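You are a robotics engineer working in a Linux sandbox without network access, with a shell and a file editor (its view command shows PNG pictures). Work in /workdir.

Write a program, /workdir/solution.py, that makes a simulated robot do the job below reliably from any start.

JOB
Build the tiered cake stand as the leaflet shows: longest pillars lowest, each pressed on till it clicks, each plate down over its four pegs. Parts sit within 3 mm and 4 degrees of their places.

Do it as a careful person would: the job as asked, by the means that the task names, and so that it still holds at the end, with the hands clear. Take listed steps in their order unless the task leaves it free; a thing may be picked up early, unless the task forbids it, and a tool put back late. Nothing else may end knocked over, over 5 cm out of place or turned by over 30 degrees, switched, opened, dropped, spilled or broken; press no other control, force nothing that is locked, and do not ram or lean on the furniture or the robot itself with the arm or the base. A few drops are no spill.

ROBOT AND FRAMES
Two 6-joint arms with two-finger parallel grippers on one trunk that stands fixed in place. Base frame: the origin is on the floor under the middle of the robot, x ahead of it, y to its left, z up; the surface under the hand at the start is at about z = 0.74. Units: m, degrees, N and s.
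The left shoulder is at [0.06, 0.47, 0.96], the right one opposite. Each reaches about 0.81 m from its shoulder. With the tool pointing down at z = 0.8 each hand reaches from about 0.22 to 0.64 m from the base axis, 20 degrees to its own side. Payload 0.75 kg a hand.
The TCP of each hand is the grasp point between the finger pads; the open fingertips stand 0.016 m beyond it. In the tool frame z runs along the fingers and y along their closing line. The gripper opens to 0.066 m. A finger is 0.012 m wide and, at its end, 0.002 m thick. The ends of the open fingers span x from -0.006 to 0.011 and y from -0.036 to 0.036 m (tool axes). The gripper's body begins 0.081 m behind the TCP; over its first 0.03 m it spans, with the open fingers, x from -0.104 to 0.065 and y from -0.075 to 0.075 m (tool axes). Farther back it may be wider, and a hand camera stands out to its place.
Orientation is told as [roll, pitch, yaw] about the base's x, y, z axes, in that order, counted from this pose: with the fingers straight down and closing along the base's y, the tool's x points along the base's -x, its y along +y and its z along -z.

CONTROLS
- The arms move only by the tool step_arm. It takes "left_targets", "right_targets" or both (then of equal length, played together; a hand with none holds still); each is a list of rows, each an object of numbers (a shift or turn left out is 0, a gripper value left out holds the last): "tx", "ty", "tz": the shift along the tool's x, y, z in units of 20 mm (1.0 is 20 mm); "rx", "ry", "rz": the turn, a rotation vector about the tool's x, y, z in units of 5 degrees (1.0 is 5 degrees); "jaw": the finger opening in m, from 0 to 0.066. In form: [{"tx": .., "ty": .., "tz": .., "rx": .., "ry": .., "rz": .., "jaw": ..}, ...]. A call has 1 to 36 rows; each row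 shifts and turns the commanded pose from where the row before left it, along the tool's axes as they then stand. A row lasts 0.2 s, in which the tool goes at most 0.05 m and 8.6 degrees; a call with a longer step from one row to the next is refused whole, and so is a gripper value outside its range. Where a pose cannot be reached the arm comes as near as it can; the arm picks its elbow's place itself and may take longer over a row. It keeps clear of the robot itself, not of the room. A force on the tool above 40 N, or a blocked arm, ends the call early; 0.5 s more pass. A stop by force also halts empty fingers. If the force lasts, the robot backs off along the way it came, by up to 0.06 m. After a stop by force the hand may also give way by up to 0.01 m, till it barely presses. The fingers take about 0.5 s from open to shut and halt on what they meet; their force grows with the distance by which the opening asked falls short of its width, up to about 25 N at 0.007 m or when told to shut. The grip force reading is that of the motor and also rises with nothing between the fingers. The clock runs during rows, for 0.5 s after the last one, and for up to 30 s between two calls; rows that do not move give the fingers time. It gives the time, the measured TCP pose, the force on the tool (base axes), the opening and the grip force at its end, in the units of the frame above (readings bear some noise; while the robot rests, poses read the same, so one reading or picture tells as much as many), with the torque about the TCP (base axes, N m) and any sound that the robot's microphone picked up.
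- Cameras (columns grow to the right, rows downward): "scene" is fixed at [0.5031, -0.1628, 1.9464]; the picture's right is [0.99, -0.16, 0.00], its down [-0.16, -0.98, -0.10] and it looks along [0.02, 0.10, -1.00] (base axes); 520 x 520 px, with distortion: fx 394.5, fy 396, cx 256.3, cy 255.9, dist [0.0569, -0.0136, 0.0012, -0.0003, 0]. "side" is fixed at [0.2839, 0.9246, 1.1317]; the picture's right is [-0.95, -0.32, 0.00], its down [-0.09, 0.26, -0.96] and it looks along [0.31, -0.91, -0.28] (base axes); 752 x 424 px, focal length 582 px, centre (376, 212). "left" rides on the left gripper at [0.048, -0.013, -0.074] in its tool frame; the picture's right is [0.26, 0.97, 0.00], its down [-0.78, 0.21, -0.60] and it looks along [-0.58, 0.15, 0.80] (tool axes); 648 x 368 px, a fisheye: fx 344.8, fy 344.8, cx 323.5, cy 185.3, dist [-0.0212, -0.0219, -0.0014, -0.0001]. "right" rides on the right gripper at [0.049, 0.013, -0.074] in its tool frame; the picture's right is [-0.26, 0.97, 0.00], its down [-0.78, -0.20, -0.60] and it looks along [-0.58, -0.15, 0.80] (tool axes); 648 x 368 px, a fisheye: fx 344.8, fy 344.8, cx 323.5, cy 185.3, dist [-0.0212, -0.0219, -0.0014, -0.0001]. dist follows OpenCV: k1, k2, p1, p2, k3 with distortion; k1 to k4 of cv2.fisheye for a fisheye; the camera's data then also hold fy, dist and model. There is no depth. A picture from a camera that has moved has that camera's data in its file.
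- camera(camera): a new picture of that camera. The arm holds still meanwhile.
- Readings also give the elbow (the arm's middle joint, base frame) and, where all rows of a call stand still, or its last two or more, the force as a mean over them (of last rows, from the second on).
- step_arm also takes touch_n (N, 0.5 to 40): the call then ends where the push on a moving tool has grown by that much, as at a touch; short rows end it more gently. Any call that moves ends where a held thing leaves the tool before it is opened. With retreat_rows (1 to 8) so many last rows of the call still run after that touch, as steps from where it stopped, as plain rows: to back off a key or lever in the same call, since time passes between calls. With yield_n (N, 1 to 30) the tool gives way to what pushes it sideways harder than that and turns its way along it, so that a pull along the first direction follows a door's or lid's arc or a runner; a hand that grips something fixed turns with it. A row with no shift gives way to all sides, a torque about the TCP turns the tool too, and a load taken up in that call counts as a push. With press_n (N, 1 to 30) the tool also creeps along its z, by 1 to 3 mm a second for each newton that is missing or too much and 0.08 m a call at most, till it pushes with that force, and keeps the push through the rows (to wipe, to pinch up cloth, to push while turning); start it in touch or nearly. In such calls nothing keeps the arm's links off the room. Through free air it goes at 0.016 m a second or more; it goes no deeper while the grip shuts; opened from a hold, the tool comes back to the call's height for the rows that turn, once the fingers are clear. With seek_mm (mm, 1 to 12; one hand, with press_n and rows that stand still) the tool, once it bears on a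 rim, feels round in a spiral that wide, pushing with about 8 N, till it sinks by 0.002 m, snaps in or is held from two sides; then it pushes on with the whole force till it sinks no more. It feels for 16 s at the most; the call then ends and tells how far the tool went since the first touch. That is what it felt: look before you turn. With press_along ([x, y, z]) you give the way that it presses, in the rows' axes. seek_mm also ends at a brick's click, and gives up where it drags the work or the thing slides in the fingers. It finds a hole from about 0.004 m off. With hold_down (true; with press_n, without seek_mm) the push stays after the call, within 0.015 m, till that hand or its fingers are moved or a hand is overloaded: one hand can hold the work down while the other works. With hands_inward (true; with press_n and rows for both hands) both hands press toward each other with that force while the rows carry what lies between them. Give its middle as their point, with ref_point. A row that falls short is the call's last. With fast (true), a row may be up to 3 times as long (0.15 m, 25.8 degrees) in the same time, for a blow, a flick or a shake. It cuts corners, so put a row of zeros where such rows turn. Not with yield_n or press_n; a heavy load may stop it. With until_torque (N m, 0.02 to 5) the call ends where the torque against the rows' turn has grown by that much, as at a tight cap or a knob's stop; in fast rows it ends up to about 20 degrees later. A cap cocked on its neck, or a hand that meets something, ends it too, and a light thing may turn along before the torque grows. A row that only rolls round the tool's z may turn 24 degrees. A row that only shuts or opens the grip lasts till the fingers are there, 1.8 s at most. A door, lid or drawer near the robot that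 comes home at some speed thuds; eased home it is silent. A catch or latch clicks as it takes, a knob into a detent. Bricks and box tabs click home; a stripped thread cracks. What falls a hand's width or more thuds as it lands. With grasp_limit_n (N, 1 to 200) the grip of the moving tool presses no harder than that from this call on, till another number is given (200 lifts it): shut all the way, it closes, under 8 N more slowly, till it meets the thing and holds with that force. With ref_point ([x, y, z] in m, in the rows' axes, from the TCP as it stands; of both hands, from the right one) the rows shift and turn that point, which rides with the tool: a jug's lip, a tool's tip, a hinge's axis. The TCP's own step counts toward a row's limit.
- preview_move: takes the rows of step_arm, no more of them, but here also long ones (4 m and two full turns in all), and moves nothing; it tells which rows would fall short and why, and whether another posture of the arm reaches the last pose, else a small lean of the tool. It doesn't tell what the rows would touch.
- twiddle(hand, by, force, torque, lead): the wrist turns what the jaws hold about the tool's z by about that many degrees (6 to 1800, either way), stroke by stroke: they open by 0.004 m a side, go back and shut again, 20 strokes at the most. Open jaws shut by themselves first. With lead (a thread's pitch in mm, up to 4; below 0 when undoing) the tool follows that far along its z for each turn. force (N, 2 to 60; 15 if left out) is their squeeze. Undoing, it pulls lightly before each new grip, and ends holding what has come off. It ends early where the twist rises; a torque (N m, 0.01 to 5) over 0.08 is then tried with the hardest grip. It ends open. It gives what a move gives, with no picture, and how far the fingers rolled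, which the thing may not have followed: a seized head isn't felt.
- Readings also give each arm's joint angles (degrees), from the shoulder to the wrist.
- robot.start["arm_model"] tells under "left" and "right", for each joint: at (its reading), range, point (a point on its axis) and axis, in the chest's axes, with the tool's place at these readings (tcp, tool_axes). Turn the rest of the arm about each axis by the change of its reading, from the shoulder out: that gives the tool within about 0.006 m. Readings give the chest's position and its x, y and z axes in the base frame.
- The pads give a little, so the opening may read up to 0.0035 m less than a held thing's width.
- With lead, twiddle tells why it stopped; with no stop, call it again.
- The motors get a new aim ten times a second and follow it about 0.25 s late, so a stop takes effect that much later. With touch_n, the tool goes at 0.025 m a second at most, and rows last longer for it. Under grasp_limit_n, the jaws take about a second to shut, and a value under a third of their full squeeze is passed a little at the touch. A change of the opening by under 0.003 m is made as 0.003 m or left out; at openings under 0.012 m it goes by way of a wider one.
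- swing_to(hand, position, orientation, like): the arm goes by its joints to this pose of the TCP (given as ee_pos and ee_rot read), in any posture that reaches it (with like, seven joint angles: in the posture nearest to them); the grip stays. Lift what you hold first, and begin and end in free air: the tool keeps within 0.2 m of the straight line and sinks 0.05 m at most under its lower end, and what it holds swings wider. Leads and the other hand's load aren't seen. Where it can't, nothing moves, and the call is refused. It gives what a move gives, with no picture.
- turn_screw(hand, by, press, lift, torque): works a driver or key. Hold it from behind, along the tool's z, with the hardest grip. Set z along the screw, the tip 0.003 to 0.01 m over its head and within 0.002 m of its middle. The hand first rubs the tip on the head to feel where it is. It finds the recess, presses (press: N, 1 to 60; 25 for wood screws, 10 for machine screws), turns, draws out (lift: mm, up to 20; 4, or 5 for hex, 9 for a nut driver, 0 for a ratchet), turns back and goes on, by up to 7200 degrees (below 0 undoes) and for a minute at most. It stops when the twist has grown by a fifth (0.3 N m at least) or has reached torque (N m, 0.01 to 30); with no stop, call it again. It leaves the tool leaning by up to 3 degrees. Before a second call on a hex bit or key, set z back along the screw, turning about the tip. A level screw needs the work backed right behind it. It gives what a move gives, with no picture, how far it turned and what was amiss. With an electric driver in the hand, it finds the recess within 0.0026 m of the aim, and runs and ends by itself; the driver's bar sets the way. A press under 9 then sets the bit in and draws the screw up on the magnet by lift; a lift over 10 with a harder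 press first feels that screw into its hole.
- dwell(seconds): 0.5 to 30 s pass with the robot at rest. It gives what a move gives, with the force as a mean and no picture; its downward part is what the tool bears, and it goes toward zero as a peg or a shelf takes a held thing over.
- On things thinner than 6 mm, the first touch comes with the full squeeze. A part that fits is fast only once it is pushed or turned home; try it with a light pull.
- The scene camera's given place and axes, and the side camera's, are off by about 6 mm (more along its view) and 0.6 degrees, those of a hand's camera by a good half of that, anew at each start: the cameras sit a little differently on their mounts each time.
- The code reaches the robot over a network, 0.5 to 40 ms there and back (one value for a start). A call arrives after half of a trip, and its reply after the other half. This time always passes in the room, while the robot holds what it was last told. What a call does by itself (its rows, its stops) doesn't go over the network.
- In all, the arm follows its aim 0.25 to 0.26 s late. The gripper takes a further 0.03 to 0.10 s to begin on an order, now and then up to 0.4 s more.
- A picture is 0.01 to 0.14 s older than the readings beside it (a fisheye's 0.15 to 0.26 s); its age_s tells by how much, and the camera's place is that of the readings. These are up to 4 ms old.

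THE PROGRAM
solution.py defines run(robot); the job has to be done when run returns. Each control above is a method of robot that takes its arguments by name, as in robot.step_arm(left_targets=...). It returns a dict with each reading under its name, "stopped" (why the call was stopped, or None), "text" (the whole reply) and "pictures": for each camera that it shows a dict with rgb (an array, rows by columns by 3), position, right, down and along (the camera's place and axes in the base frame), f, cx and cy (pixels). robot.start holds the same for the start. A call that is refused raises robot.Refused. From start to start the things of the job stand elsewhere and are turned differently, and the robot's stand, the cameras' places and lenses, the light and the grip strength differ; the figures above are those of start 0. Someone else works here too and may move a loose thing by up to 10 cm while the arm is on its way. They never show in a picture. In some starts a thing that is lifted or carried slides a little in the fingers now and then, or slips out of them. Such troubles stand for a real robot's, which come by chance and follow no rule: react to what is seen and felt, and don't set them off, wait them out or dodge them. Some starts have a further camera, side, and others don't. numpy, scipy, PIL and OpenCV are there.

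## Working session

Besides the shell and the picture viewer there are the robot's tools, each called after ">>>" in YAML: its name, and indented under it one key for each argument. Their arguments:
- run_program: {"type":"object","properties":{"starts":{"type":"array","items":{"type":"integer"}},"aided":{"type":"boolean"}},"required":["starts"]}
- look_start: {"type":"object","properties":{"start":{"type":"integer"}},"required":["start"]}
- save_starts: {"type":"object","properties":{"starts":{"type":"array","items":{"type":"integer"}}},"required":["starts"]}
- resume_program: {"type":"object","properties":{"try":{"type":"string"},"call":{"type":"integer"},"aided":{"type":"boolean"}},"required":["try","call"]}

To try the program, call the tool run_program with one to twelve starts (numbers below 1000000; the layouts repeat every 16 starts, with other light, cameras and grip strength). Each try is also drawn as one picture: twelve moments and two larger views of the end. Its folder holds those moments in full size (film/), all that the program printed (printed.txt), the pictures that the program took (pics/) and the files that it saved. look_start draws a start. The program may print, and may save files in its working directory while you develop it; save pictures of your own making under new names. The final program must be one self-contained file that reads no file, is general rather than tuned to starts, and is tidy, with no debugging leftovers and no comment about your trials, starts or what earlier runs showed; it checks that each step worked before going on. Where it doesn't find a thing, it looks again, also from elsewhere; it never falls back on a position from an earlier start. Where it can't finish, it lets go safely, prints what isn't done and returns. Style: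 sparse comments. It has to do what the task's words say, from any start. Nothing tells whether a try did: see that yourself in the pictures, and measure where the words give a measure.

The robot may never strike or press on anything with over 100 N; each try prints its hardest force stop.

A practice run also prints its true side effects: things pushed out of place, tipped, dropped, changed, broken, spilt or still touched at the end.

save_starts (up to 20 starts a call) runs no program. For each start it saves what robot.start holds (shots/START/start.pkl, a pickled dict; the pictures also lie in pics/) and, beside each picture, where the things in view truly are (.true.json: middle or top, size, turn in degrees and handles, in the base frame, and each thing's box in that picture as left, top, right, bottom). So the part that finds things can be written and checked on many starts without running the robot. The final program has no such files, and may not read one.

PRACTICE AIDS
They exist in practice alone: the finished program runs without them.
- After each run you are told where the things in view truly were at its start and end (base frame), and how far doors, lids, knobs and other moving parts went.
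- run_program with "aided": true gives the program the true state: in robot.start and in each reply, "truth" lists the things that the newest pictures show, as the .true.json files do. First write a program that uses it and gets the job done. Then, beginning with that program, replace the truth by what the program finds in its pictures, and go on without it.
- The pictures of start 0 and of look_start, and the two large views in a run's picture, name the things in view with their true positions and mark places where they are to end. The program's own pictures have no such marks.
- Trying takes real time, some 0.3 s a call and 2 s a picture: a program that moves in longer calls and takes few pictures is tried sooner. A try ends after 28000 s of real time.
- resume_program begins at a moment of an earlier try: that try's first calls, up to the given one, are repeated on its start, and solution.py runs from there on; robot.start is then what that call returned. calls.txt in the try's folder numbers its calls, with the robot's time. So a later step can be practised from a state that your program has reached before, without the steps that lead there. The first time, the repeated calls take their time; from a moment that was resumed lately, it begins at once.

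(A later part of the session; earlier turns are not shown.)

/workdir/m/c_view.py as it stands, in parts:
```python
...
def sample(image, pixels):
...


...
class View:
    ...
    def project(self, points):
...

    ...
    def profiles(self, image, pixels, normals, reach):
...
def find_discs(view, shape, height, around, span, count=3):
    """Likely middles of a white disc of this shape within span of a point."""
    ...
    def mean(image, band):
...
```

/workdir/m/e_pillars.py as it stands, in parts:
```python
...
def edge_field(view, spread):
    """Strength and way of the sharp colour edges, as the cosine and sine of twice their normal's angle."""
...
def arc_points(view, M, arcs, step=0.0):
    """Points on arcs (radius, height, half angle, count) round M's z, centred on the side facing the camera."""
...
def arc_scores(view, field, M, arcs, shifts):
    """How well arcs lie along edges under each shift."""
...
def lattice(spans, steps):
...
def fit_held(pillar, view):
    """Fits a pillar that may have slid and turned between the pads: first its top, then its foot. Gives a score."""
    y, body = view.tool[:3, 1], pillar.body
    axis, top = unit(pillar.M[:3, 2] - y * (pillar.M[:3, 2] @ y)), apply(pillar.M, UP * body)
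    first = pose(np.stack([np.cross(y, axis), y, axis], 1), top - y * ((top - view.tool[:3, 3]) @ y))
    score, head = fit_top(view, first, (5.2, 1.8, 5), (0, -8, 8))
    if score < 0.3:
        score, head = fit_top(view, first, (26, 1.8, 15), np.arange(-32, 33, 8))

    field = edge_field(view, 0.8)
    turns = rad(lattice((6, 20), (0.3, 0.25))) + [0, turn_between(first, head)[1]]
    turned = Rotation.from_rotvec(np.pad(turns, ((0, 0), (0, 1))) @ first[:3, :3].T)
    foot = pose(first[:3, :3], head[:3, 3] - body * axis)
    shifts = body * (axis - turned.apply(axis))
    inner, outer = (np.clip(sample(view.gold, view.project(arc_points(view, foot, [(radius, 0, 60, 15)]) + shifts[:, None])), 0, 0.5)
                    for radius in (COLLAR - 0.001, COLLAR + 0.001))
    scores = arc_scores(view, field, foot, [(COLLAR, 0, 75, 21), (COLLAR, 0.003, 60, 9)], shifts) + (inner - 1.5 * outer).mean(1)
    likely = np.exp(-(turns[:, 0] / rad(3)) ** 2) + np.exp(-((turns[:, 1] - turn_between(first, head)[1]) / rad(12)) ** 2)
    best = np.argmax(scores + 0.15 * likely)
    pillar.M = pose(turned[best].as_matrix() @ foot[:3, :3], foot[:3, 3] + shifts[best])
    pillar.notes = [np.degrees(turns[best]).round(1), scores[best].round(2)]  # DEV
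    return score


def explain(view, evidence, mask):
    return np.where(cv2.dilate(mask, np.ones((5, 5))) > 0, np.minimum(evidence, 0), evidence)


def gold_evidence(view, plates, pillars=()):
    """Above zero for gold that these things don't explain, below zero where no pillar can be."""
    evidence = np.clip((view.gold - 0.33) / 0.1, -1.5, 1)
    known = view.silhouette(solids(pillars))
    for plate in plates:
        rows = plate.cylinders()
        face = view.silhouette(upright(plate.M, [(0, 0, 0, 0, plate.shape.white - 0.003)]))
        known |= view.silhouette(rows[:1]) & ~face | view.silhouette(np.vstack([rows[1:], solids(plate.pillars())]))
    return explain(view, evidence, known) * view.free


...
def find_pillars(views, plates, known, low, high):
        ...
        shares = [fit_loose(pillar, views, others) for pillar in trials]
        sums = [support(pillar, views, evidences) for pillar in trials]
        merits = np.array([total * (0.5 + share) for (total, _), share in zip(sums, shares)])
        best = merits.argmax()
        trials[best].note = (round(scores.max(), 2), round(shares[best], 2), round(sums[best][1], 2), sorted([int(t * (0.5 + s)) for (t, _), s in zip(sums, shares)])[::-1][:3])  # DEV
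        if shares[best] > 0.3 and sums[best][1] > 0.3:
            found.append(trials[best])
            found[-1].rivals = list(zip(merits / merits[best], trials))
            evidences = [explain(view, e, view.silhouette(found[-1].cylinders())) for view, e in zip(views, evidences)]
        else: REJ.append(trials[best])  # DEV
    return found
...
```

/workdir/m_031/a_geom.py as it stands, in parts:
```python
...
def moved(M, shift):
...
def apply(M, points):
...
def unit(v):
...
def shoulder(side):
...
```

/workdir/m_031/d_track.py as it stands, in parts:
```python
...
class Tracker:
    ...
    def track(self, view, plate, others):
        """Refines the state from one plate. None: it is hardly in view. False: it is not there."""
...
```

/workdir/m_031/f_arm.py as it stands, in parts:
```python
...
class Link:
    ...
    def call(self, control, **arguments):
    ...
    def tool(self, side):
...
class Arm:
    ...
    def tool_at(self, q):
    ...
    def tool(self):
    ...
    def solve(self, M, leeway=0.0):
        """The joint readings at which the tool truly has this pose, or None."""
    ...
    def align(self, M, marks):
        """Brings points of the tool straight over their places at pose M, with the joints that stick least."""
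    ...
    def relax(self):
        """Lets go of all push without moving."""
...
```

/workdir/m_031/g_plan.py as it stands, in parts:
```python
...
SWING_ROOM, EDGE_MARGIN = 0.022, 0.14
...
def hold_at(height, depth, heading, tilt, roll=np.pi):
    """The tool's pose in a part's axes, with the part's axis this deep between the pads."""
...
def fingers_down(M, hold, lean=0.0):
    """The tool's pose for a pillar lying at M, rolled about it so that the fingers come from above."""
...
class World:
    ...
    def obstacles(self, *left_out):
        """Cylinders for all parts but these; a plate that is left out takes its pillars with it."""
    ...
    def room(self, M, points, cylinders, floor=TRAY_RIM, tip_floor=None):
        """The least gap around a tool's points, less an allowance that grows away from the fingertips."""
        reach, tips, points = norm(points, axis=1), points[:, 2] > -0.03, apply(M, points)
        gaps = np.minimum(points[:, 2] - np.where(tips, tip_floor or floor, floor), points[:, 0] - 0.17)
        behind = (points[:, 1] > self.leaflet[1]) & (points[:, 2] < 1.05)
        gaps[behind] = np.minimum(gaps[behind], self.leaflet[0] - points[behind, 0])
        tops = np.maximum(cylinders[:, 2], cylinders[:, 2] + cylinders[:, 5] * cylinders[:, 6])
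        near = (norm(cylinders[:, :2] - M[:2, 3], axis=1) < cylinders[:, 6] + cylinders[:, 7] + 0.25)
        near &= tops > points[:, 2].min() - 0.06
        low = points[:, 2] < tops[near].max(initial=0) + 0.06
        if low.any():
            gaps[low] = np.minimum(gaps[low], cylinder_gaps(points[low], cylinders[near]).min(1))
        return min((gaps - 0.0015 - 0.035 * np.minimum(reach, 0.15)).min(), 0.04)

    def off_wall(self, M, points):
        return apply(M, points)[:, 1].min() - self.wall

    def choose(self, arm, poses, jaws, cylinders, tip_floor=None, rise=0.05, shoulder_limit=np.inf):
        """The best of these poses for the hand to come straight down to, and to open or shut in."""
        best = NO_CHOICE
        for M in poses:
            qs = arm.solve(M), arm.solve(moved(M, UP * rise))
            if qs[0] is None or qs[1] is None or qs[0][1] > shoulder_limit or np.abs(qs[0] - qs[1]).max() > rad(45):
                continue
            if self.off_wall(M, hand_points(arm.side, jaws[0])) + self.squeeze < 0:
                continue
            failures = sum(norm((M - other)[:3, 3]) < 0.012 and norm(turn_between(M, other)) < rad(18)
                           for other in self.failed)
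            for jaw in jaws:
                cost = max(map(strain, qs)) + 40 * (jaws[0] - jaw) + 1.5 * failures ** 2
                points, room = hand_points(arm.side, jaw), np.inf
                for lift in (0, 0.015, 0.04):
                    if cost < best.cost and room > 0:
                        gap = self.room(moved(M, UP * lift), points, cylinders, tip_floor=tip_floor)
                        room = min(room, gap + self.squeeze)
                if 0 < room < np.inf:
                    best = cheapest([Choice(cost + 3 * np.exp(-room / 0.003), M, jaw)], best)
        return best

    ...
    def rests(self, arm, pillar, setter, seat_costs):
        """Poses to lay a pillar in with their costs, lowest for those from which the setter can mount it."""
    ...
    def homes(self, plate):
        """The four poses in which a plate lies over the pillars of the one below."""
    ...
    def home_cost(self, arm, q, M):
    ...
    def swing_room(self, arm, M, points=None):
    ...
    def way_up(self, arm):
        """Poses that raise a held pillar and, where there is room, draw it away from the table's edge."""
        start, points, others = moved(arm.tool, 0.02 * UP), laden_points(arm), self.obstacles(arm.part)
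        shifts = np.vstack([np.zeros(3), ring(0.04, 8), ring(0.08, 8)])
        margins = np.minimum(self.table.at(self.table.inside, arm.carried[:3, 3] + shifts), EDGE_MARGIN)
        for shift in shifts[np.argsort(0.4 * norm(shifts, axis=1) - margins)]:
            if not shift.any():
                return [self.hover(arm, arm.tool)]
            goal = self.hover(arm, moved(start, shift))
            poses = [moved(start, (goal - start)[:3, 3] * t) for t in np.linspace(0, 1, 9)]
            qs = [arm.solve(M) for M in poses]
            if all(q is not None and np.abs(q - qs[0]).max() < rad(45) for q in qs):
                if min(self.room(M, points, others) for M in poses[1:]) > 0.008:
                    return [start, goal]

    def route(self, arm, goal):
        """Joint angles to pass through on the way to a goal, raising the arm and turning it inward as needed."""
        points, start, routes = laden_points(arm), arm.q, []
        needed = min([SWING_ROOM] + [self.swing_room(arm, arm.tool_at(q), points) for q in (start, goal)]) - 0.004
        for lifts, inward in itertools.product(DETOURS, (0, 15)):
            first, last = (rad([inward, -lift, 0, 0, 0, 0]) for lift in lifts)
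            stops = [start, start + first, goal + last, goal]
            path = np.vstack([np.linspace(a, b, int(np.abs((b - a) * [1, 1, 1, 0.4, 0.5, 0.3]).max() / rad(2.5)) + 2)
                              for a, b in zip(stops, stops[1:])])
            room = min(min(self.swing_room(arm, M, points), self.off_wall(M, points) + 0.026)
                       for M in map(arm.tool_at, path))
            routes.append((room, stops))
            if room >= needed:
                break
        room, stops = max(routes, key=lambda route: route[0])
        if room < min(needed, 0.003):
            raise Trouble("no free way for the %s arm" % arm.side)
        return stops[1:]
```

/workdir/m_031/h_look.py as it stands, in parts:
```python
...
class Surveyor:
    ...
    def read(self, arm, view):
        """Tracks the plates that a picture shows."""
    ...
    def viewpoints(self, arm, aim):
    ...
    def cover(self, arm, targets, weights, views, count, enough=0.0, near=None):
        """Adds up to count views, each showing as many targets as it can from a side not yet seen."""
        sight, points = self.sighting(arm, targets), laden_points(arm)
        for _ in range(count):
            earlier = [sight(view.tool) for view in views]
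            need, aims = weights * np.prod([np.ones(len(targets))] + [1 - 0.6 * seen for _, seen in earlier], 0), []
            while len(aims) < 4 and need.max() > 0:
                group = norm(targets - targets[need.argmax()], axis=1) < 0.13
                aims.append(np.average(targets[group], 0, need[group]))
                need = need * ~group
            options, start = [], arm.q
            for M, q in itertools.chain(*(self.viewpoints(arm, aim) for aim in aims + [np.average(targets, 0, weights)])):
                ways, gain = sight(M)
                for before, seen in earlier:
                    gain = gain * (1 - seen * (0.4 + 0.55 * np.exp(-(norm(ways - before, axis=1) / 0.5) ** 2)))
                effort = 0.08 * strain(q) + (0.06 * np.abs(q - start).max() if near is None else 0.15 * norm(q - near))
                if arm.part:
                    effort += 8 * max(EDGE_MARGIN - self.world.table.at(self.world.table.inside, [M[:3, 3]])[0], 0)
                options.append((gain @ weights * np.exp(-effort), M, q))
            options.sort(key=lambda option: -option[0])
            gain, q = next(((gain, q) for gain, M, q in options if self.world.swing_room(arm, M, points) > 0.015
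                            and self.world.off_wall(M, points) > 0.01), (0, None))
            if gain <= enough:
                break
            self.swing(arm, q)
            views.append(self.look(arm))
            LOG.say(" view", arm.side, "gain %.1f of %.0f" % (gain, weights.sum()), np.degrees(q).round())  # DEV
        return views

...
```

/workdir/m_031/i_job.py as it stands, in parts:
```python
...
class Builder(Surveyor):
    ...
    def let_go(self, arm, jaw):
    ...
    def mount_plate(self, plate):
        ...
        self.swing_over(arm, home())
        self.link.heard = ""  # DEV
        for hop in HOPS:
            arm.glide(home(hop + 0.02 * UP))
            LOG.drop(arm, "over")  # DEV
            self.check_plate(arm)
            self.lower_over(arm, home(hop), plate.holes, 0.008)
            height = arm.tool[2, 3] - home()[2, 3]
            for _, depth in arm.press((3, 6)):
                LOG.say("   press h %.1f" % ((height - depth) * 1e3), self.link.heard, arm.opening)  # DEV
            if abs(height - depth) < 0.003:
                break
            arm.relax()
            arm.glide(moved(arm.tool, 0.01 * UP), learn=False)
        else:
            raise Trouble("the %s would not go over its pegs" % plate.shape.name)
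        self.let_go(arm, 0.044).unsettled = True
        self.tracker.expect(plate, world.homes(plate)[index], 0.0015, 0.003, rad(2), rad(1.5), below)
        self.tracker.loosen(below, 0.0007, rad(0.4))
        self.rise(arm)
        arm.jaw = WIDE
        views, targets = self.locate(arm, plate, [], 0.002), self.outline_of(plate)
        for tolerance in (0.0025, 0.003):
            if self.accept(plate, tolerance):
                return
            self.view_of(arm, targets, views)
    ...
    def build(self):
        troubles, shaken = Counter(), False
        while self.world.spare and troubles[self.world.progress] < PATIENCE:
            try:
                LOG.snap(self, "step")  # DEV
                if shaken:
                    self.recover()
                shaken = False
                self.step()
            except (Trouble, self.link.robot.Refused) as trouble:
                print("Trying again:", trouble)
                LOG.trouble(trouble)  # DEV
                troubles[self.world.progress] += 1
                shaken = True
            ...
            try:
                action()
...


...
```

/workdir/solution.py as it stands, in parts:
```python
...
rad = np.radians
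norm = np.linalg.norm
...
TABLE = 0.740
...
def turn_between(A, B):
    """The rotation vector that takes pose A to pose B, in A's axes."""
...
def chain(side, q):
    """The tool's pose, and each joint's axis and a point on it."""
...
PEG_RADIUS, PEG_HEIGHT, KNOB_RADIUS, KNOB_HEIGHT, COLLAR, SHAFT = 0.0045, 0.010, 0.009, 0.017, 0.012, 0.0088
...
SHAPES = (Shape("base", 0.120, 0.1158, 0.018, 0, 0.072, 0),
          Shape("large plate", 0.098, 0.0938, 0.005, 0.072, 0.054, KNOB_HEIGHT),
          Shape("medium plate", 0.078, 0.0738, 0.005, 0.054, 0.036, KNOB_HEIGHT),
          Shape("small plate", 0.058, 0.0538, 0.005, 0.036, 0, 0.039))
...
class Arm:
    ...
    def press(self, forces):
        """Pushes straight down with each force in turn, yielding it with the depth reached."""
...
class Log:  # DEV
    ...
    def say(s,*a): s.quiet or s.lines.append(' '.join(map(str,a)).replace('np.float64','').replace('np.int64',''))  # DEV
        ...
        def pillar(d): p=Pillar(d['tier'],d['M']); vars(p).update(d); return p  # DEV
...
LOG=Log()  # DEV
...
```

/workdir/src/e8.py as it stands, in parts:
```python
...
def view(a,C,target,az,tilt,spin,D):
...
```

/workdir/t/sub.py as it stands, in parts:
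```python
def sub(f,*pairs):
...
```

```bash
cd /workdir && python3 - <<'E'
exec(open('/workdir/t/sub.py').read())
sub('g_plan.py',
("""        gaps = np.minimum(points[:, 2] - np.where(tips, tip_floor or floor, floor), points[:, 0] - 0.17)
        behind = (points[:, 1] > self.leaflet[1]) & (points[:, 2] < 1.05)
        gaps[behind] = np.minimum(gaps[behind], self.leaflet[0] - points[behind, 0])
""","""        gaps = points[:, 2] - np.where(tips, tip_floor or floor, floor)
"""),
("""    def off_wall(self, M, points):
        return apply(M, points)[:, 1].min() - self.wall
""","""    def leeway(self, M, points):
        \"\"\"How far a tool's points keep from the trunk, the wall and the leaflet.\"\"\"
        x, y, z = apply(M, points).T
        behind = x[(y > self.leaflet[1]) & (z < 1.05)]
        return min(x.min() - 0.177, y.min() - self.wall, self.leaflet[0] - 0.008 - behind.max(initial=0))
"""),
("if self.off_wall(M, hand_points","if self.leeway(M, hand_points"),
("""                if min(self.room(M, points, others) for M in poses[1:]) > 0.008:
""","""                if min(min(self.room(M, points, others), self.leeway(M, points)) for M in poses[1:]) > 0.008:
"""),
("""        needed = min([SWING_ROOM] + [self.swing_room(arm, arm.tool_at(q), points) for q in (start, goal)]) - 0.004
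""","""        ends = arm.tool_at(start), arm.tool_at(goal)
        needed = min([SWING_ROOM] + [self.swing_room(arm, M, points) for M in ends]) - 0.004
        allowance = 0.024 - min([0] + [self.leeway(M, points) for M in ends])
"""),
("self.off_wall(M, points) + 0.026)","self.leeway(M, points) + allowance)"))
sub('h_look.py',("self.world.off_wall(M, points) > 0.01","self.world.leeway(M, points) > 0.012"))
sub('i_job.py',
("""        self.let_go(arm, 0.044).unsettled = True
""","""        if not len(plate.pegs):
            # Pressing has drawn each tier toward the arm by the play of its holes; the top one makes up for it.
            away = unit((arm.tool[:3, 3] - shoulder(arm.side)) * [1, 1, 0])
            arm.relax()
            arm.align(moved(arm.tool, 0.0015 * away), np.zeros((1, 3)))
        self.let_go(arm, 0.044).unsettled = True
"""))
E
grep -n off_wall m/*.py; (python3 t/dry.py 16 17 19 20 21 22 23 > /tmp/dry1a.txt &  python3 t/dry.py 24 26 27 28 29 30 31 > /tmp/dry1b.txt; wait); cat /tmp/dry1a.txt /tmp/dry1b.txt | cut -c1-260
```

```text
0 18s(5) (l2LE/3.8) (l2L90/1.8) drag46/0.8 r0S50/0.3 r0S50/0.1 (r0L90/2.5) r0L50/0.2 (r0L105/2.8) r0L55/0.6 rP20/0.4 | r1S50/0.1 r1S50/0.1 r1L50/1.3 r1L50/0.8 lP40/1.9 | l2L50/0.4 l2L50/1.1 l2L50/1.0 l2L60/0.7 lP45/1.0 |
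1 19s(4) r0S50/0.2 r0L50/0.2 r0L50/0.3 (r0L60/2.7) r0L50/0.1 rP20/0.4 | r1S50/0.1 r1S50/0.1 (r1L60/1.5) r1L50/0.1 (r1L60/1.7) r1L50/0.2 lP35/1.0 | l2L50/0.3 l2S45/1.5 l2L70/1.2 l2L60/1.6 lP35/0.9 |
3 19s(3) r0S50/0.5 r0S50/0.2 r0S50/0.1 r0L50/0.3 rP25/0.6 | r1S50/0.2 r1L60/1.1 (r1L75/1.5) r1L50/0.2 (r1L120/1.7) r1L50/0.1 lP20/0.4 | l2L50/0.3 l2L60/1.2 l2S45/0.7 (l2L75/1.6) l2L50/0.2 lP20/0.4 |
4 17s(4) r0S50/0.9 r0L50/0.2 r0L55/0.7 r0L60/1.3 rP25/0.6 | r1S50/0.2 r1L55/0.8 r1L50/0.9 (r1L120/1.5) r1L50/0.1 lP25/0.6 | l2L50/0.4 l2L50/0.4 l2S45/0.9 (l2L60/1.6) l2L50/0.3 lP25/0.6 |
5 14s(3) (l2LE/2.7) r0S50/0.2 r0S50/0.1 r0L50/0.2 (r0L75/2.6) r0L50/0.3 rP20/0.4 | r1S50/0.1 r1L50/0.3 r1L50/0.4 r1L50/0.6 lP30/0.7 | l2L50/0.6 l2S45/1.0 l2L55/1.8 l2L55/1.3 lP30/0.7 |
6 24s(6) drag45/1.5 r0S50/0.7 r0S50/0.3 (r0L105/2.7) r0L50/0.3 (r0L105/2.7) r0L50/0.2 rP25/0.6 | r1S50/0.1 r1S50/0.1 r1S50/0.1 r1L50/0.2 lP40/1.7 | l2S45/1.4 l2L70/2.0 (l2L90/2.4) l2L55/0.9 (l2L90/2.1) l2L50/0.3 lP45/1.0 |
7 16s(3) drag30/1.0 drag30/0.9 r0S50/0.7 r0S50/0.2 r0L50/0.4 (r0L120/2.6) r0L50/0.2 rP25/0.6 | r1S50/0.2 r1L50/0.4 r1L50/0.4 r1L50/0.5 lP40/1.4 | l2S45/0.7 l2L50/0.9 l2L60/0.9 l2S45/0.7 lP35/0.8 |
8 11s(3) drag20/1.6 r0S50/0.2 r0S50/0.1 r0L50/0.2 r0L50/0.5 rP20/0.4 | r1S50/0.2 r1L50/0.2 r1L60/0.5 r1L65/0.8 lP40/1.6 | l2L50/0.4 l2S45/1.7 l2S45/1.0 (l2L105/3.1) l2L50/0.3 lP45/1.1 |
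10 18s(4) (l2L135/5.1~) drag47/1.6 r0S50/0.7 r0S50/0.2 (r0L105/2.5) r0L50/0.4 (r0L105/2.1) r0L50/0.2 rP25/0.7 | r1S50/0.2 r1L50/0.2 r1L50/0.7 r1L65/0.9 lP50/2.3 | l2L60/1.2 l2S45/2.2 (l2L90/3.3) l2L50/1.3 (l2L105/2.9) l2L50/0.3 lP50/1.4 |
11 16s(3) drag42/0.8 r0S50/0.6 r0S50/0.1 r0L55/2.7 (r0L105/2.2) r0L50/0.2 rP25/0.6 | r1S50/0.2 r1S50/0.1 r1L50/0.1 r1L50/0.2 lP25/0.7 | l2L50/0.3 l2S45/1.4 l2S45/0.8 l2S45/0.8 lP30/0.7 |
12 10s(2) drag21/0.6 r0S50/0.6 r0S50/0.1 r0L50/0.2 r0L55/2.6~ rP25/0.6 | r1S50/0.2 r1L50/0.2 r1L50/0.7 (r1L60/1.6) r1L50/0.2 lP40/1.5 | l2L55/1.0 l2L65/1.6 l2L50/1.0 l2L60/1.2 lP40/0.9 |
13 14s(3) (l2LE/5.5) drag37/1.7 drag37/1.5 r0S50/0.7 r0S50/0.1 r0L50/0.3 (r0L75/2.3) r0L50/0.3 rP30/0.7 | r1S50/0.2 r1L60/0.8 r1L55/1.3 (r1L120/1.6) r1L50/0.2 lP50/2.7 | l2L60/1.5 l2S50/3.5 l2S50/3.2 (l2L90/2.2) l2L50/0.3 lP50/1.9 |
14 15s(3) drag21/0.6 r0S50/0.6 r0S50/0.2 r0L50/0.7 (r0L75/2.7) r0L50/0.2 rP25/0.6 | r1S50/0.2 r1S50/0.1 r1S50/0.1 (r1L60/1.5) r1L50/0.1 lP20/0.4 | l2L50/0.4 l2L50/0.3 l2L50/0.3 l2L70/1.2 lP20/0.4 |
15 19s(4) r0S50/0.3 r0S50/0.1 r0L50/0.2 (r0L60/2.8) r0L50/0.1 rP20/0.4 | r1S50/0.1 r1S50/0.1 r1L50/0.2 (r1L60/1.6) r1L50/0.1 lP40/1.6 | l2L50/0.4 l2L55/1.5 l2S45/1.5 l2S45/0.8 lP45/1.0 |
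```

```bash
cd /workdir && ls runs/031_start61 runs/031_start61/film; grep -h TROUBLE runs/0[23]*/log.txt | cut -d' ' -f3- | cut -c1-110 | sort | uniq -c | sort -rn; grep -h -E "^drag|^missing" runs/031_start61/log.txt; cat runs/031_start61/printed.txt | head
```

```text
runs/031_start61:
calls.txt
film
film.png
log.pkl
log.txt
pics
printed.txt
solution.py

runs/031_start61/film:
00_0s.png
01_35s.png
02_86s.png
03_113s.png
04_162s.png
05_237s.png
06_337s.png
07_468s.png
08_646s.png
09_757s.png
10_896s.png
11_1033s.png
      7 there is no place to lay a pillar
      6 the pillar does not lie in the hand as it should
      6 no long pillar is to be found
      5 a long pillar is not where it was
      4 test drop
      2 the right arm was stopped: stopped in row 3 (right hand): the force on the tool passed its limit at 44 N (the 
      2 the left hand did not get a proper hold
      2 the left arm cannot go there
      2 a medium pillar is not where it was
      1 the right hand did not get a proper hold
      1 the right arm was stopped: stopped in row 7 (right hand): the held thing left the tool; the commanded pose is 
      1 the right arm was stopped: stopped in row 6 (right hand): the held thing left the tool; the commanded pose is 
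      1 the right arm was stopped: stopped in row 20 (right hand): the arm was blocked (hand on something outside); th
      1 the right arm was stopped: stopped in row 2 (right hand): the force on the tool passed its limit at 47 N (the 
      1 the right arm was stopped: stopped in row 17 (right hand): the arm was blocked; the commanded pose is now the 
      1 the right arm was stopped: stopped in row 17 (right hand): the arm was blocked (hand on something outside); th
      1 the right arm was stopped: stopped in row 13 (right hand): the held thing left the tool; the commanded pose is
      1 the left arm was stopped: stopped in row 4 (left hand): the held thing left the tool; the commanded pose is no
      1 the base is not where it was
      1 a short pillar is not where it was
missing [0, 0, 0] site [ 0.559 -0.052  0.757] [-0.075  0.03   0.   ]
drag right [-0.038  0.015 -0.   ] cost 1.6
drag right [-0.046  0.017 -0.   ] cost 1.4
```

View /workdir/runs/031_start61/film.png

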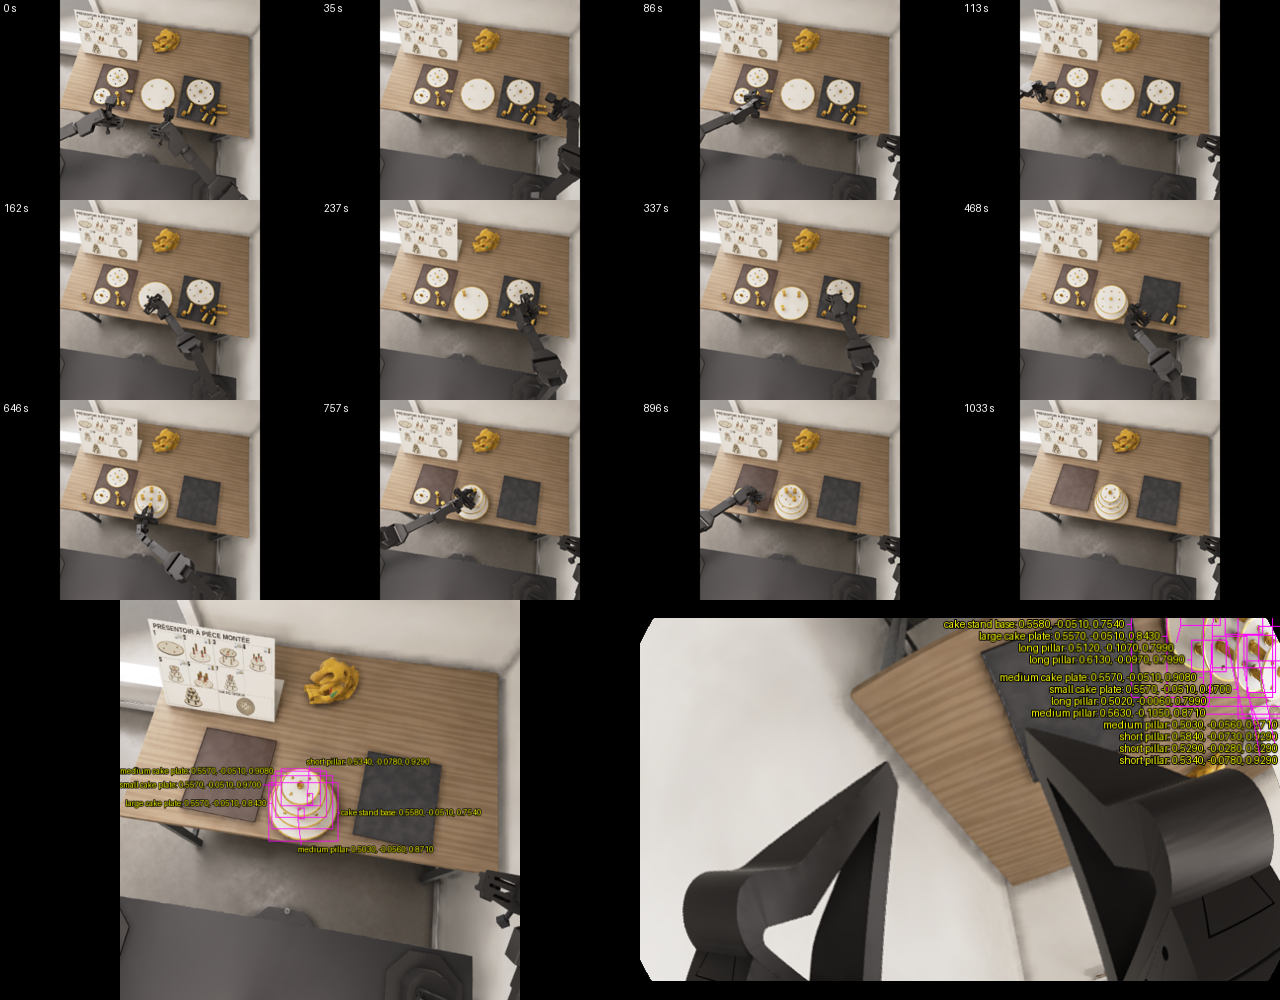

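View /workdir/start0/pics/000_scene.png

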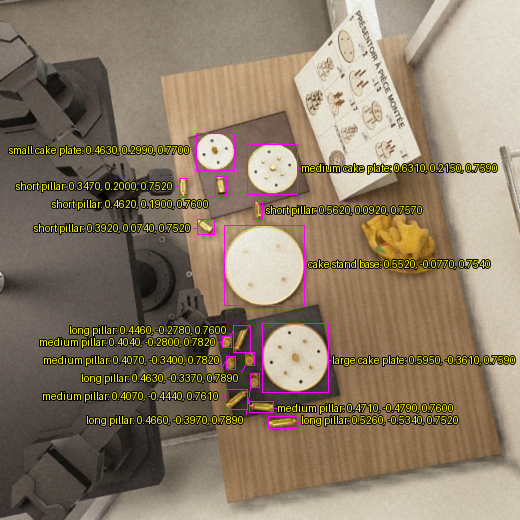

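```bash
cd /workdir && python3 t/build.py final && awk 'length>120{print FILENAME":"FNR": "length": "$0}' m/[a-i]*.py | grep -v DEV; python3 -m pyflakes solution.py 2>&1 | head; python3 - <<'E'
import re,collections
s=open('/workdir/solution.py').read()
names=set(re.findall(r'def (\w+)',s))|set(re.findall(r'\b([A-Z][A-Z_]{2,})\b',s))|set(re.findall(r'self\.(\w+)',s))
c=collections.Counter(re.findall(r'\w+',s))
print([n for n in names if c[n]<2]); print(re.findall(r'.*#.*',s))
E
```

```text
python3.13: No module named pyflakes
['TROUBLE', 'BORDER_CONSTANT', 'OFF']
['# ---------------------------------------------------------------- geometry', "# ---------------------------------------------------------------- the arms' build", '# ---------------------------------------------------------------- the parts', '# ---------------------------------------------------------------- pictures', '# ---------------------------------------------------------------- calibration and tracking', '        view.note = (plate.level, on_rim, rim_count, on_spot, spot_count, round(surprise, 1))  # DEV', '        view.marks = getattr(view, "marks", {}); view.marks[plate.level] = (rim, spots)  # DEV', '# ---------------------------------------------------------------- finding pillars', '    pillar.notes = [np.degrees(turns[best]).round(1), scores[best].round(2)]  # DEV', '        trials[best].note = (round(scores.max(), 2), round(shares[best], 2), round(sums[best][1], 2), sorted([int(t * (0.5 + s)) for (t, _), s in zip(sums, shares)])[::-1][:3])  # DEV', '        else: REJ.append(trials[best])  # DEV', 'REJ = []  # DEV', '# ---------------------------------------------------------------- moving the arms', '        LOG.call(control, arguments, self.readings)  # DEV', '        LOG.call("camera", dict(camera=camera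), reply)  # DEV', '        if learn and np.abs(self.q - at)[:3].max() > rad(1.3): LOG.say("  OFF", len(LOG.calls), self.side, np.degrees(self.q - at).round(1), self.tool[:3, 3].round(3))  # DEV', '# ---------------------------------------------------------------- planning', '# ---------------------------------------------------------------- the table', '# ---------------------------------------------------------------- looking about', '            view.note = None  # DEV', '            if view.shown[plate] is not None: LOG.say("  track", len(LOG.calls), view.shown[plate], view.note, "doubt %.1f" % (1e3 * self.tracker.doubt(view, plate, np.array([plate.shape.pegs, 0, 0]))), "slack", (self.tracker.x[self.tracker._arm(view.side)][18:21] * 1e3).round(1))  # DEV', '        LOG.snap(self, "look")  # DEV', '            LOG.say(" view", arm.side, "gain %.1f of %.0f" % (gain, weights.sum()), np.degrees(q).round())  # DEV', '            LOG.quiet = True  # DEV', '            LOG.quiet = False  # DEV', '            LOG.say("found", " ".join("%d%s(%.3f %.3f %.3f|%.2f)" % (p.tier, "S" if p.standing else "L", *p.middle, p.note[3][0] / p.note[3][1]) for p in found))  # DEV', '            LOG.say("  confirm %d share %.2f" % (len(LOG.calls), share), ((pillar.middle - before.middle) * 1e3).round(1))  # DEV', '# ---------------------------------------------------------------- the job', '            LOG.miss(arm, goal)  # DEV', '            LOG.miss(arm, goal)  # DEV', '                LOG.say("rim")  # DEV', '                LOG.miss(arm, goal)  # DEV', '        LOG.say("  closed", arm.opening)  # DEV', '        LOG.say("take", arm.side, getattr(part, "tier", "plate"), "cost %.1f" % plan.cost, part.M[:3, 3].round(3), "angle %.0f" % np.degrees(np.arccos(-hold[2, 2])), plan.pick.jaw, "stage"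 if plan.rest is not None else "")  # DEV', '            LOG.say("  up", (M - arm.tool)[:3, 3].round(3))  # DEV', '        LOG.drop(arm, "up")  # DEV', '            LOG.miss(arm, M)  # DEV', '        LOG.say("drag", arm.side, shift.round(3), "cost %.1f" % plan.cost)  # DEV', '            LOG.miss(arm, moved(start, shift * part))  # DEV', '        before = arm.hold  # DEV', '        LOG.say("  held %d share %.2f angle %.1f" % (len(LOG.calls), share, np.degrees(np.arccos(-arm.hold[2, 2]))), arm.part.notes, "foot", ((inverse(arm.hold) - inverse(before))[:3, 3] * 1e3).round(1))  # DEV', '        LOG.miss(arm, M)  # DEV', '                LOG.miss(arm, M)  # DEV', '            LOG.miss(arm, M)  # DEV', '            LOG.drop(arm, "over")  # DEV', '                    LOG.say("   press h %.1f" % ((height - depth) * 1e3), self.link.heard, arm.opening)  # DEV', '        before = plate.M  # DEV', '        LOG.say("  hang", len(LOG.calls), share > 0.35, "%.2f" % share, ((plate.M - before)[:3, 3] * 1e3).round(1), np.degrees(turn_between(before, plate.M)).round(1))  # DEV', '        self.link.heard = ""  # DEV', '            LOG.drop(arm, "over")  # DEV', '                LOG.say("   press h %.1f" % ((height - depth) * 1e3), self.link.heard, arm.opening)  # DEV', '            if np.abs(off).max() < 0.02: LOG.say("  plate lies", (off.mean(0) * 1e3).round(1), (off[:, 2] * 1e3).round(1), (norm(off[:, :2], axis=1).max() * 1e3).round(1))  # DEV', '            LOG.say("missing", self.missing(), "site", world.site.round(3), (world.site - self.plates[0].M[:3, 3]).round(3))  # DEV', '                LOG.snap(self, "step")  # DEV', '                LOG.trouble(trouble)  # DEV', '    LOG.start(builder)  # DEV', '    try:  # DEV', '    finally: LOG.save()  # DEV', 'import pickle, os, time, copy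, traceback  # DEV', 'class Log:  # DEV', '    def __init__(s): s.calls=[]; s.snaps=[]; s.lines=[]; s.t0=time.process_time(); s.first=0; s.stop=None  # DEV', '    def call(s,control,args,r):  # DEV', "        r=dict(r); r['pictures']={k:{a:b for a,b in v.items() if a!='rgb'} for k,v in (r.get('pictures') or {}).items()}  # DEV", '        s.calls.append(dict(name=control,args=args,r=r))  # DEV', '    quiet=False  # DEV', "    def say(s,*a): s.quiet or s.lines.append(' '.join(map(str,a)).replace('np.float64','').replace('np.int64',''))  # DEV", "    def miss(s,arm,M): s.say('    miss',len(s.calls),((arm.tool-M)[:3,3]*1e3).round(1),'%.1f'%np.degrees(norm(turn_between(arm.tool,M))))  # DEV", '    def drop(s,arm,where):  # DEV', "        if OPT.get('drop') and OPT['drop'][0]==where:  # DEV", "            o=OPT.pop('drop')  # DEV", '            if len(o)>1: arm.glide(moved(arm.tool,o[1]))  # DEV', "            arm.set_jaw(0.045); arm.set_jaw(0); raise Trouble('test drop')  # DEV", '    def trouble(s,t):  # DEV', "        s.say('TROUBLE',len(s.calls),t); s.ntrouble=getattr(s,'ntrouble',0)+1  # DEV", "        if s.ntrouble>=OPT.get('troubles',99): raise Halt  # DEV", '    def snap(s,b,kind):  # DEV', "        def part(p): return None if p is None else (('plate',p.level) if isinstance(p,Plate) else dict(vars(p),rivals=[]))  # DEV", "        st=dict(kind=kind,n=len(s.calls),x=b.tracker.x,P=b.tracker.P,mounts=b.tracker.mounts,plates=[{k:v for k,v in vars(p).items() if k!='shape'} for p in b.plates],loose=[dict(vars(p),rivals=[]) for p in b.world.loose],world={k:v for k,v in vars(b.world).items() if k not in('plates','loose','table')},arms=[dict({k:v for k,v in vars(a).items() if k not in('link','tracker','lens','part')},part=part(a.part)) for a in b.arms],job={k:v for k,v in vars(b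).items() if k not in('link','tracker','plates','world','arms','stale')},stale=[a.side for a in getattr(b,'stale',[])])  # DEV", '        s.snaps.append(copy.deepcopy(st)); s.table=vars(b.world.table) if b.world.table else None  # DEV', "        if kind=='step':  # DEV", "            s.say('STEP',len(s.calls),'clock',b.link.readings['clock'],'cpu %.0f'%(time.process_time()-s.t0)); s.save()  # DEV", "            if sum(t['kind']=='step' for t in s.snaps)>OPT.get('steps',999): raise Halt  # DEV", '    def restore(s,b,st,table):  # DEV', "        st=copy.deepcopy(st); b.tracker.x,b.tracker.P,b.tracker.mounts=st['x'],st['P'],st['mounts']  # DEV", "        def pillar(d): p=Pillar(d['tier'],d['M']); vars(p).update(d); return p  # DEV", "        for p,d in zip(b.plates,st['plates']): vars(p).update(d)  # DEV", "        b.world.loose=[pillar(d) for d in st['loose']]; vars(b.world).update(st['world']); vars(b).update(st['job']); b.stale=[a for a in b.arms if a.side in st['stale']]  # DEV", '        if table: b.world.table=Table.__new__(Table); vars(b.world.table).update(table)  # DEV', "        for a,d in zip(b.arms,st['arms']): vars(a).update(d); a.part=None if d['part'] is None else b.plates[d['part'][1]] if isinstance(d['part'],tuple) else pillar(d['part'])  # DEV", '    def start(s,b):  # DEV', "        s.begin=dict(b.link.robot.start,pictures={k:{a:c for a,c in v.items() if a!='rgb'} for k,v in b.link.robot.start['pictures'].items()})  # DEV", "        if OPT.get('resume'):  # DEV", "            L=pickle.load(open('/workdir/runs/%s/log.pkl'%OPT['resume'][0],'rb')); n=OPT['resume'][1]  # DEV", "            s.restore(b,[t for t in L['snaps'] if t['n']==n and t['kind']=='step'][0],L['table']); s.calls=L['calls'][:n]; s.first=n; s.begin=L['begin']  # DEV", "            b.link.readings=[c['r']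 for c in s.calls if c['name']!='camera'][-1]  # DEV", '    def save(s):  # DEV', "        pickle.dump(dict(calls=s.calls,snaps=s.snaps,table=getattr(s,'table',None),begin=s.begin,first=s.first),open('log.pkl','wb')); open('log.txt','w').write('\\n'.join(s.lines)+'\\n')  # DEV", 'LOG=Log()  # DEV', 'OPT={}  # DEV']Traceback (most recent call last):
  File "/workdir/t/build.py", line 14, in <module>
    compile(s,'solution.py','exec'); open('/workdir/solution.py','w').write(s); print(len(s.splitlines()),'lines')
    ~~~~~~~^^^^^^^^^^^^^^^^^^^^^^^^
  File "solution.py", line 2095
    
    ^
IndentationError: expected an indented block after 'for' statement on line 2094
```

```bash
cd /workdir && python3 - <<'E'
exec(open('/workdir/t/sub.py').read())
sub('i_job.py',
("""            for _, depth in arm.press((3, 6)):
                LOG.say("   press h %.1f" % ((height - depth) * 1e3), self.link.heard, arm.opening)  # DEV
""","""            depth = max(depth for _, depth in arm.press((3, 6)))
            LOG.say("   press h %.1f" % ((height - depth) * 1e3), self.link.heard, arm.opening)  # DEV
"""))
E
python3 t/build.py final && awk 'length>120{print FNR": "length": "$0}' solution.py; grep -c DEV solution.py; python3 - <<'E'
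import re,collections
s=open('/workdir/solution.py').read()
names=set(re.findall(r'def (\w+)',s))|set(re.findall(r'\b([A-Z][A-Z_]{2,})\b',s))|set(re.findall(r'self\.(\w+)',s))
c=collections.Counter(re.findall(r'\w+',s))
print([n for n in names if c[n]<2])
import ast
t=ast.parse(s)
for f in ast.walk(t):
    if isinstance(f,ast.FunctionDef):
        st={n.id for n in ast.walk(f) if isinstance(n,ast.Name) and isinstance(n.ctx,ast.Store)}|{a.arg for a in f.args.args}
        ld={n.id for n in ast.walk(f) if isinstance(n,ast.Name) and isinstance(n.ctx,ast.Load)}
        if st-ld-{'_','self'}: print(f.name,st-ld-{'_','self'})
E
```

```text
2196 lines
479: 129:         red, blue = (view.profiles(image, pixels, normals, reach + 3) / white[c] for image, c in ((view.red, 0), (view.blue, 2)))
534: 123:         spots = [(at - middle, abs(np.sqrt(seen / area) + 0.5 / size - 1)) for at, seen in spots if 0.15 < seen / area < 2]
705: 125:         discs = find_discs(view, plate.shape, plate.M[2, 3], plate.M[:3, 3], min(3 * doubt + 0.01, 0.16), 2) if plain else []
891: 133:     inner, outer = (np.clip(sample(view.gold, view.project(arc_points(view, foot, [(radius, 0, 60, 15)]) + shifts[:, None])), 0, 0.5)
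893: 129:     scores = arc_scores(view, field, foot, [(COLLAR, 0, 75, 21), (COLLAR, 0.003, 60, 9)], shifts) + (inner - 1.5 * outer).mean(1)
894: 122:     likely = np.exp(-(turns[:, 0] / rad(3)) ** 2) + np.exp(-((turns[:, 1] - turn_between(first, head)[1]) / rad(12)) ** 2)
1092: 130:             self.in_step = not self.link.call("swing_to", hand=self.side, position=M[:3, 3].tolist(), orientation=angles.tolist(),
1313: 124:         inside, on_tray, on_wood = (table.at(chart, lines).min(1) for chart in (table.inside, table.on_tray, table.on_wood))
1372: 123:                 poses = [fingers_down(pillar.M, hold_at(height, 0.009, 0, tilt, roll), rad(way * lean)) for way in (1, -1)]
1442: 121:         for (cost, rest), pick in itertools.product(self.rests(arm, pillar, setter, seat_costs) if picks else (), picks):
1469: 121:         gap = min(norm((axis - base - t * (self.site - base))[:, :2], axis=1).min() for t in (0.5, 1)) - SHAPES[0].radius
1482: 126:                 pick = self.choose(arm, [M for M in poses if arm.solve(moved(M, shift)) is not None], (0.034,), others, TABLE)
1510: 122:                     cost = min(self.home_cost(arm, q, home @ hold) for home in self.homes(plate)) + abs(degrees - 20) / 40
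1642: 121:             view.shown[plate] = self.tracker.track(view, plate, np.vstack([self.world.obstacles(plate, arm.part), held]))
1682: 122:             for M, q in itertools.chain(*(self.viewpoints(arm, aim) for aim in aims + [np.average(targets, 0, weights)])):
1746: 125:         points = points[(points[:, 0] > 0.24) & (points[:, 0] < self.world.leaflet[0] - 0.02) & (np.abs(points[:, 1]) < 0.7)]
1982: 135:             setter = next((arm for arm in seats if min(seats[arm].values()) < 8), min(seats, key=lambda arm: min(seats[arm].values())))
2078: 122:         index = int(np.argmin([world.home_cost(arm, arm.solve(plan.pick.M), home @ hold) for home in world.homes(plate)]))
0
['BORDER_CONSTANT']
explain {'view'}
```

```bash
cd /workdir && python3 - <<'E'
exec(open('/workdir/t/sub.py').read())
sub('c_view.py',
("""        red, blue = (view.profiles(image, pixels, normals, reach + 3) / white[c] for image, c in ((view.red, 0), (view.blue, 2)))
""","""        red = view.profiles(view.red, pixels, normals, reach + 3) / white[0]
        blue = view.profiles(view.blue, pixels, normals, reach + 3) / white[2]
"""),
("""        spots = [(at - middle, abs(np.sqrt(seen / area) + 0.5 / size - 1)) for at, seen in spots if 0.15 < seen / area < 2]
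""","""        spots = [(at - middle, abs(np.sqrt(seen / area) + 0.5 / size - 1))
                 for at, seen in spots if 0.15 < seen / area < 2]
"""))
sub('d_track.py',
("""        discs = find_discs(view, plate.shape, plate.M[2, 3], plate.M[:3, 3], min(3 * doubt + 0.01, 0.16), 2) if plain else []
""","""        span = min(3 * doubt + 0.01, 0.16)
        discs = find_discs(view, plate.shape, plate.M[2, 3], plate.M[:3, 3], span, 2) if plain else []
"""))
sub('e_pillars.py',
("""    inner, outer = (np.clip(sample(view.gold, view.project(arc_points(view, foot, [(radius, 0, 60, 15)]) + shifts[:, None])), 0, 0.5)
                    for radius in (COLLAR - 0.001, COLLAR + 0.001))
    scores = arc_scores(view, field, foot, [(COLLAR, 0, 75, 21), (COLLAR, 0.003, 60, 9)], shifts) + (inner - 1.5 * outer).mean(1)
    likely = np.exp(-(turns[:, 0] / rad(3)) ** 2) + np.exp(-((turns[:, 1] - turn_between(first, head)[1]) / rad(12)) ** 2)
    best = np.argmax(scores + 0.15 * likely)
""","""    arcs = (arc_points(view, foot, [(radius, 0, 60, 15)]) for radius in (COLLAR - 0.001, COLLAR + 0.001))
    inner, outer = (np.clip(sample(view.gold, view.project(arc + shifts[:, None])), 0, 0.5).mean(1) for arc in arcs)
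    scores = arc_scores(view, field, foot, [(COLLAR, 0, 75, 21), (COLLAR, 0.003, 60, 9)], shifts) + inner - 1.5 * outer
    likely = np.exp(-(turns[:, 0] / rad(3)) ** 2) + np.exp(-((turns[:, 1] - lean) / rad(12)) ** 2)
    best = np.argmax(scores + 0.15 * likely)
"""),
("""    field = edge_field(view, 0.8)
    turns = rad(lattice((6, 20), (0.3, 0.25))) + [0, turn_between(first, head)[1]]
""","""    field, lean = edge_field(view, 0.8), turn_between(first, head)[1]
    turns = rad(lattice((6, 20), (0.3, 0.25))) + [0, lean]
"""),
("def explain(view, evidence, mask):","def explain(evidence, mask):"),
("return explain(view, evidence, known)","return explain(evidence, known)"),
("[explain(view, e, view.silhouette","[explain(e, view.silhouette"))
sub('f_arm.py',
("""            self.in_step = not self.link.call("swing_to", hand=self.side, position=M[:3, 3].tolist(), orientation=angles.tolist(),
                                              like=np.insert(np.degrees(self.command), 2, 0).tolist())
""","""            like = np.insert(np.degrees(self.command), 2, 0)
            self.in_step = not self.link.call("swing_to", hand=self.side, position=M[:3, 3].tolist(),
                                              orientation=angles.tolist(), like=like.tolist())
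"""))
sub('g_plan.py',
("""        inside, on_tray, on_wood = (table.at(chart, lines).min(1) for chart in (table.inside, table.on_tray, table.on_wood))
""","""        inside, on_tray, on_wood = (table.at(chart, lines).min(1)
                                    for chart in (table.inside, table.on_tray, table.on_wood))
"""),
("""                poses = [fingers_down(pillar.M, hold_at(height, 0.009, 0, tilt, roll), rad(way * lean)) for way in (1, -1)]
""","""                hold = hold_at(height, 0.009, 0, tilt, roll)
                poses = [fingers_down(pillar.M, hold, rad(way * lean)) for way in (1, -1)]
"""),
("""        for (cost, rest), pick in itertools.product(self.rests(arm, pillar, setter, seat_costs) if picks else (), picks):
""","""        rests = self.rests(arm, pillar, setter, seat_costs) if picks else []
        for (cost, rest), pick in itertools.product(rests, picks):
"""),
("""        gap = min(norm((axis - base - t * (self.site - base))[:, :2], axis=1).min() for t in (0.5, 1)) - SHAPES[0].radius
""","""        middles = (base + self.site) / 2, self.site
        gap = min(norm((axis - middle)[:, :2], axis=1).min() for middle in middles) - SHAPES[0].radius
"""),
("""                pick = self.choose(arm, [M for M in poses if arm.solve(moved(M, shift)) is not None], (0.034,), others, TABLE)
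""","""                poses = [M for M in poses if arm.solve(moved(M, shift)) is not None]
                pick = self.choose(arm, poses, (0.034,), others, TABLE)
"""),
("""                    cost = min(self.home_cost(arm, q, home @ hold) for home in self.homes(plate)) + abs(degrees - 20) / 40
""","""                    cost = min(self.home_cost(arm, q, home @ hold) for home in self.homes(plate))
                    cost += abs(degrees - 20) / 40
"""))
sub('h_look.py',
("""            view.shown[plate] = self.tracker.track(view, plate, np.vstack([self.world.obstacles(plate, arm.part), held]))
""","""            others = np.vstack([self.world.obstacles(plate, arm.part), held])
            view.shown[plate] = self.tracker.track(view, plate, others)
"""),
("""            options, start = [], arm.q
            for M, q in itertools.chain(*(self.viewpoints(arm, aim) for aim in aims + [np.average(targets, 0, weights)])):
""","""            aims.append(np.average(targets, 0, weights))
            options, start = [], arm.q
            for M, q in itertools.chain(*(self.viewpoints(arm, aim) for aim in aims)):
"""),
("""        points = points[(points[:, 0] > 0.24) & (points[:, 0] < self.world.leaflet[0] - 0.02) & (np.abs(points[:, 1]) < 0.7)]
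""","""        x, y, _ = points.T
        points = points[(x > 0.24) & (x < self.world.leaflet[0] - 0.02) & (np.abs(y) < 0.7)]
"""))
sub('i_job.py',
("""            setter = next((arm for arm in seats if min(seats[arm].values()) < 8), min(seats, key=lambda arm: min(seats[arm].values())))
""","""            setter = min(seats, key=lambda arm: max(min(seats[arm].values()), 8))
"""),
("""        index = int(np.argmin([world.home_cost(arm, arm.solve(plan.pick.M), home @ hold) for home in world.homes(plate)]))
""","""        index = np.argmin([world.home_cost(arm, arm.solve(plan.pick.M), M @ hold) for M in world.homes(plate)])
"""),
("""            except (Trouble, self.link.robot.Refused) as trouble:
                print("Trying again:", trouble)
""","""            except Exception as trouble:
                print("Trying again:", trouble)
                if not isinstance(trouble, Trouble): traceback.print_exc(); LOG.say("BUG", traceback.format_exc())  # DEV
"""),
("""            except (Trouble, self.link.robot.Refused) as trouble:
                print("Could not get clear:", trouble)
""","""            except Exception as trouble:
                print("Could not get clear:", trouble)
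"""))
E
grep -n "explain(" m/*.py t/*.py | cut -c1-140; python3 t/build.py final && awk 'length>120{print FNR": "length": "$0}' solution.py; python3 t/build.py "troubles=12"
```

```text
m/e_pillars.py:184:def explain(evidence, mask):
m/e_pillars.py:196:    return explain(evidence, known) * view.free
m/e_pillars.py:249:            evidences = [explain(e, view.silhouette(found[-1].cylinders())) for view, e in zip(views, evidences)]
2209 lines
2301 lines
```

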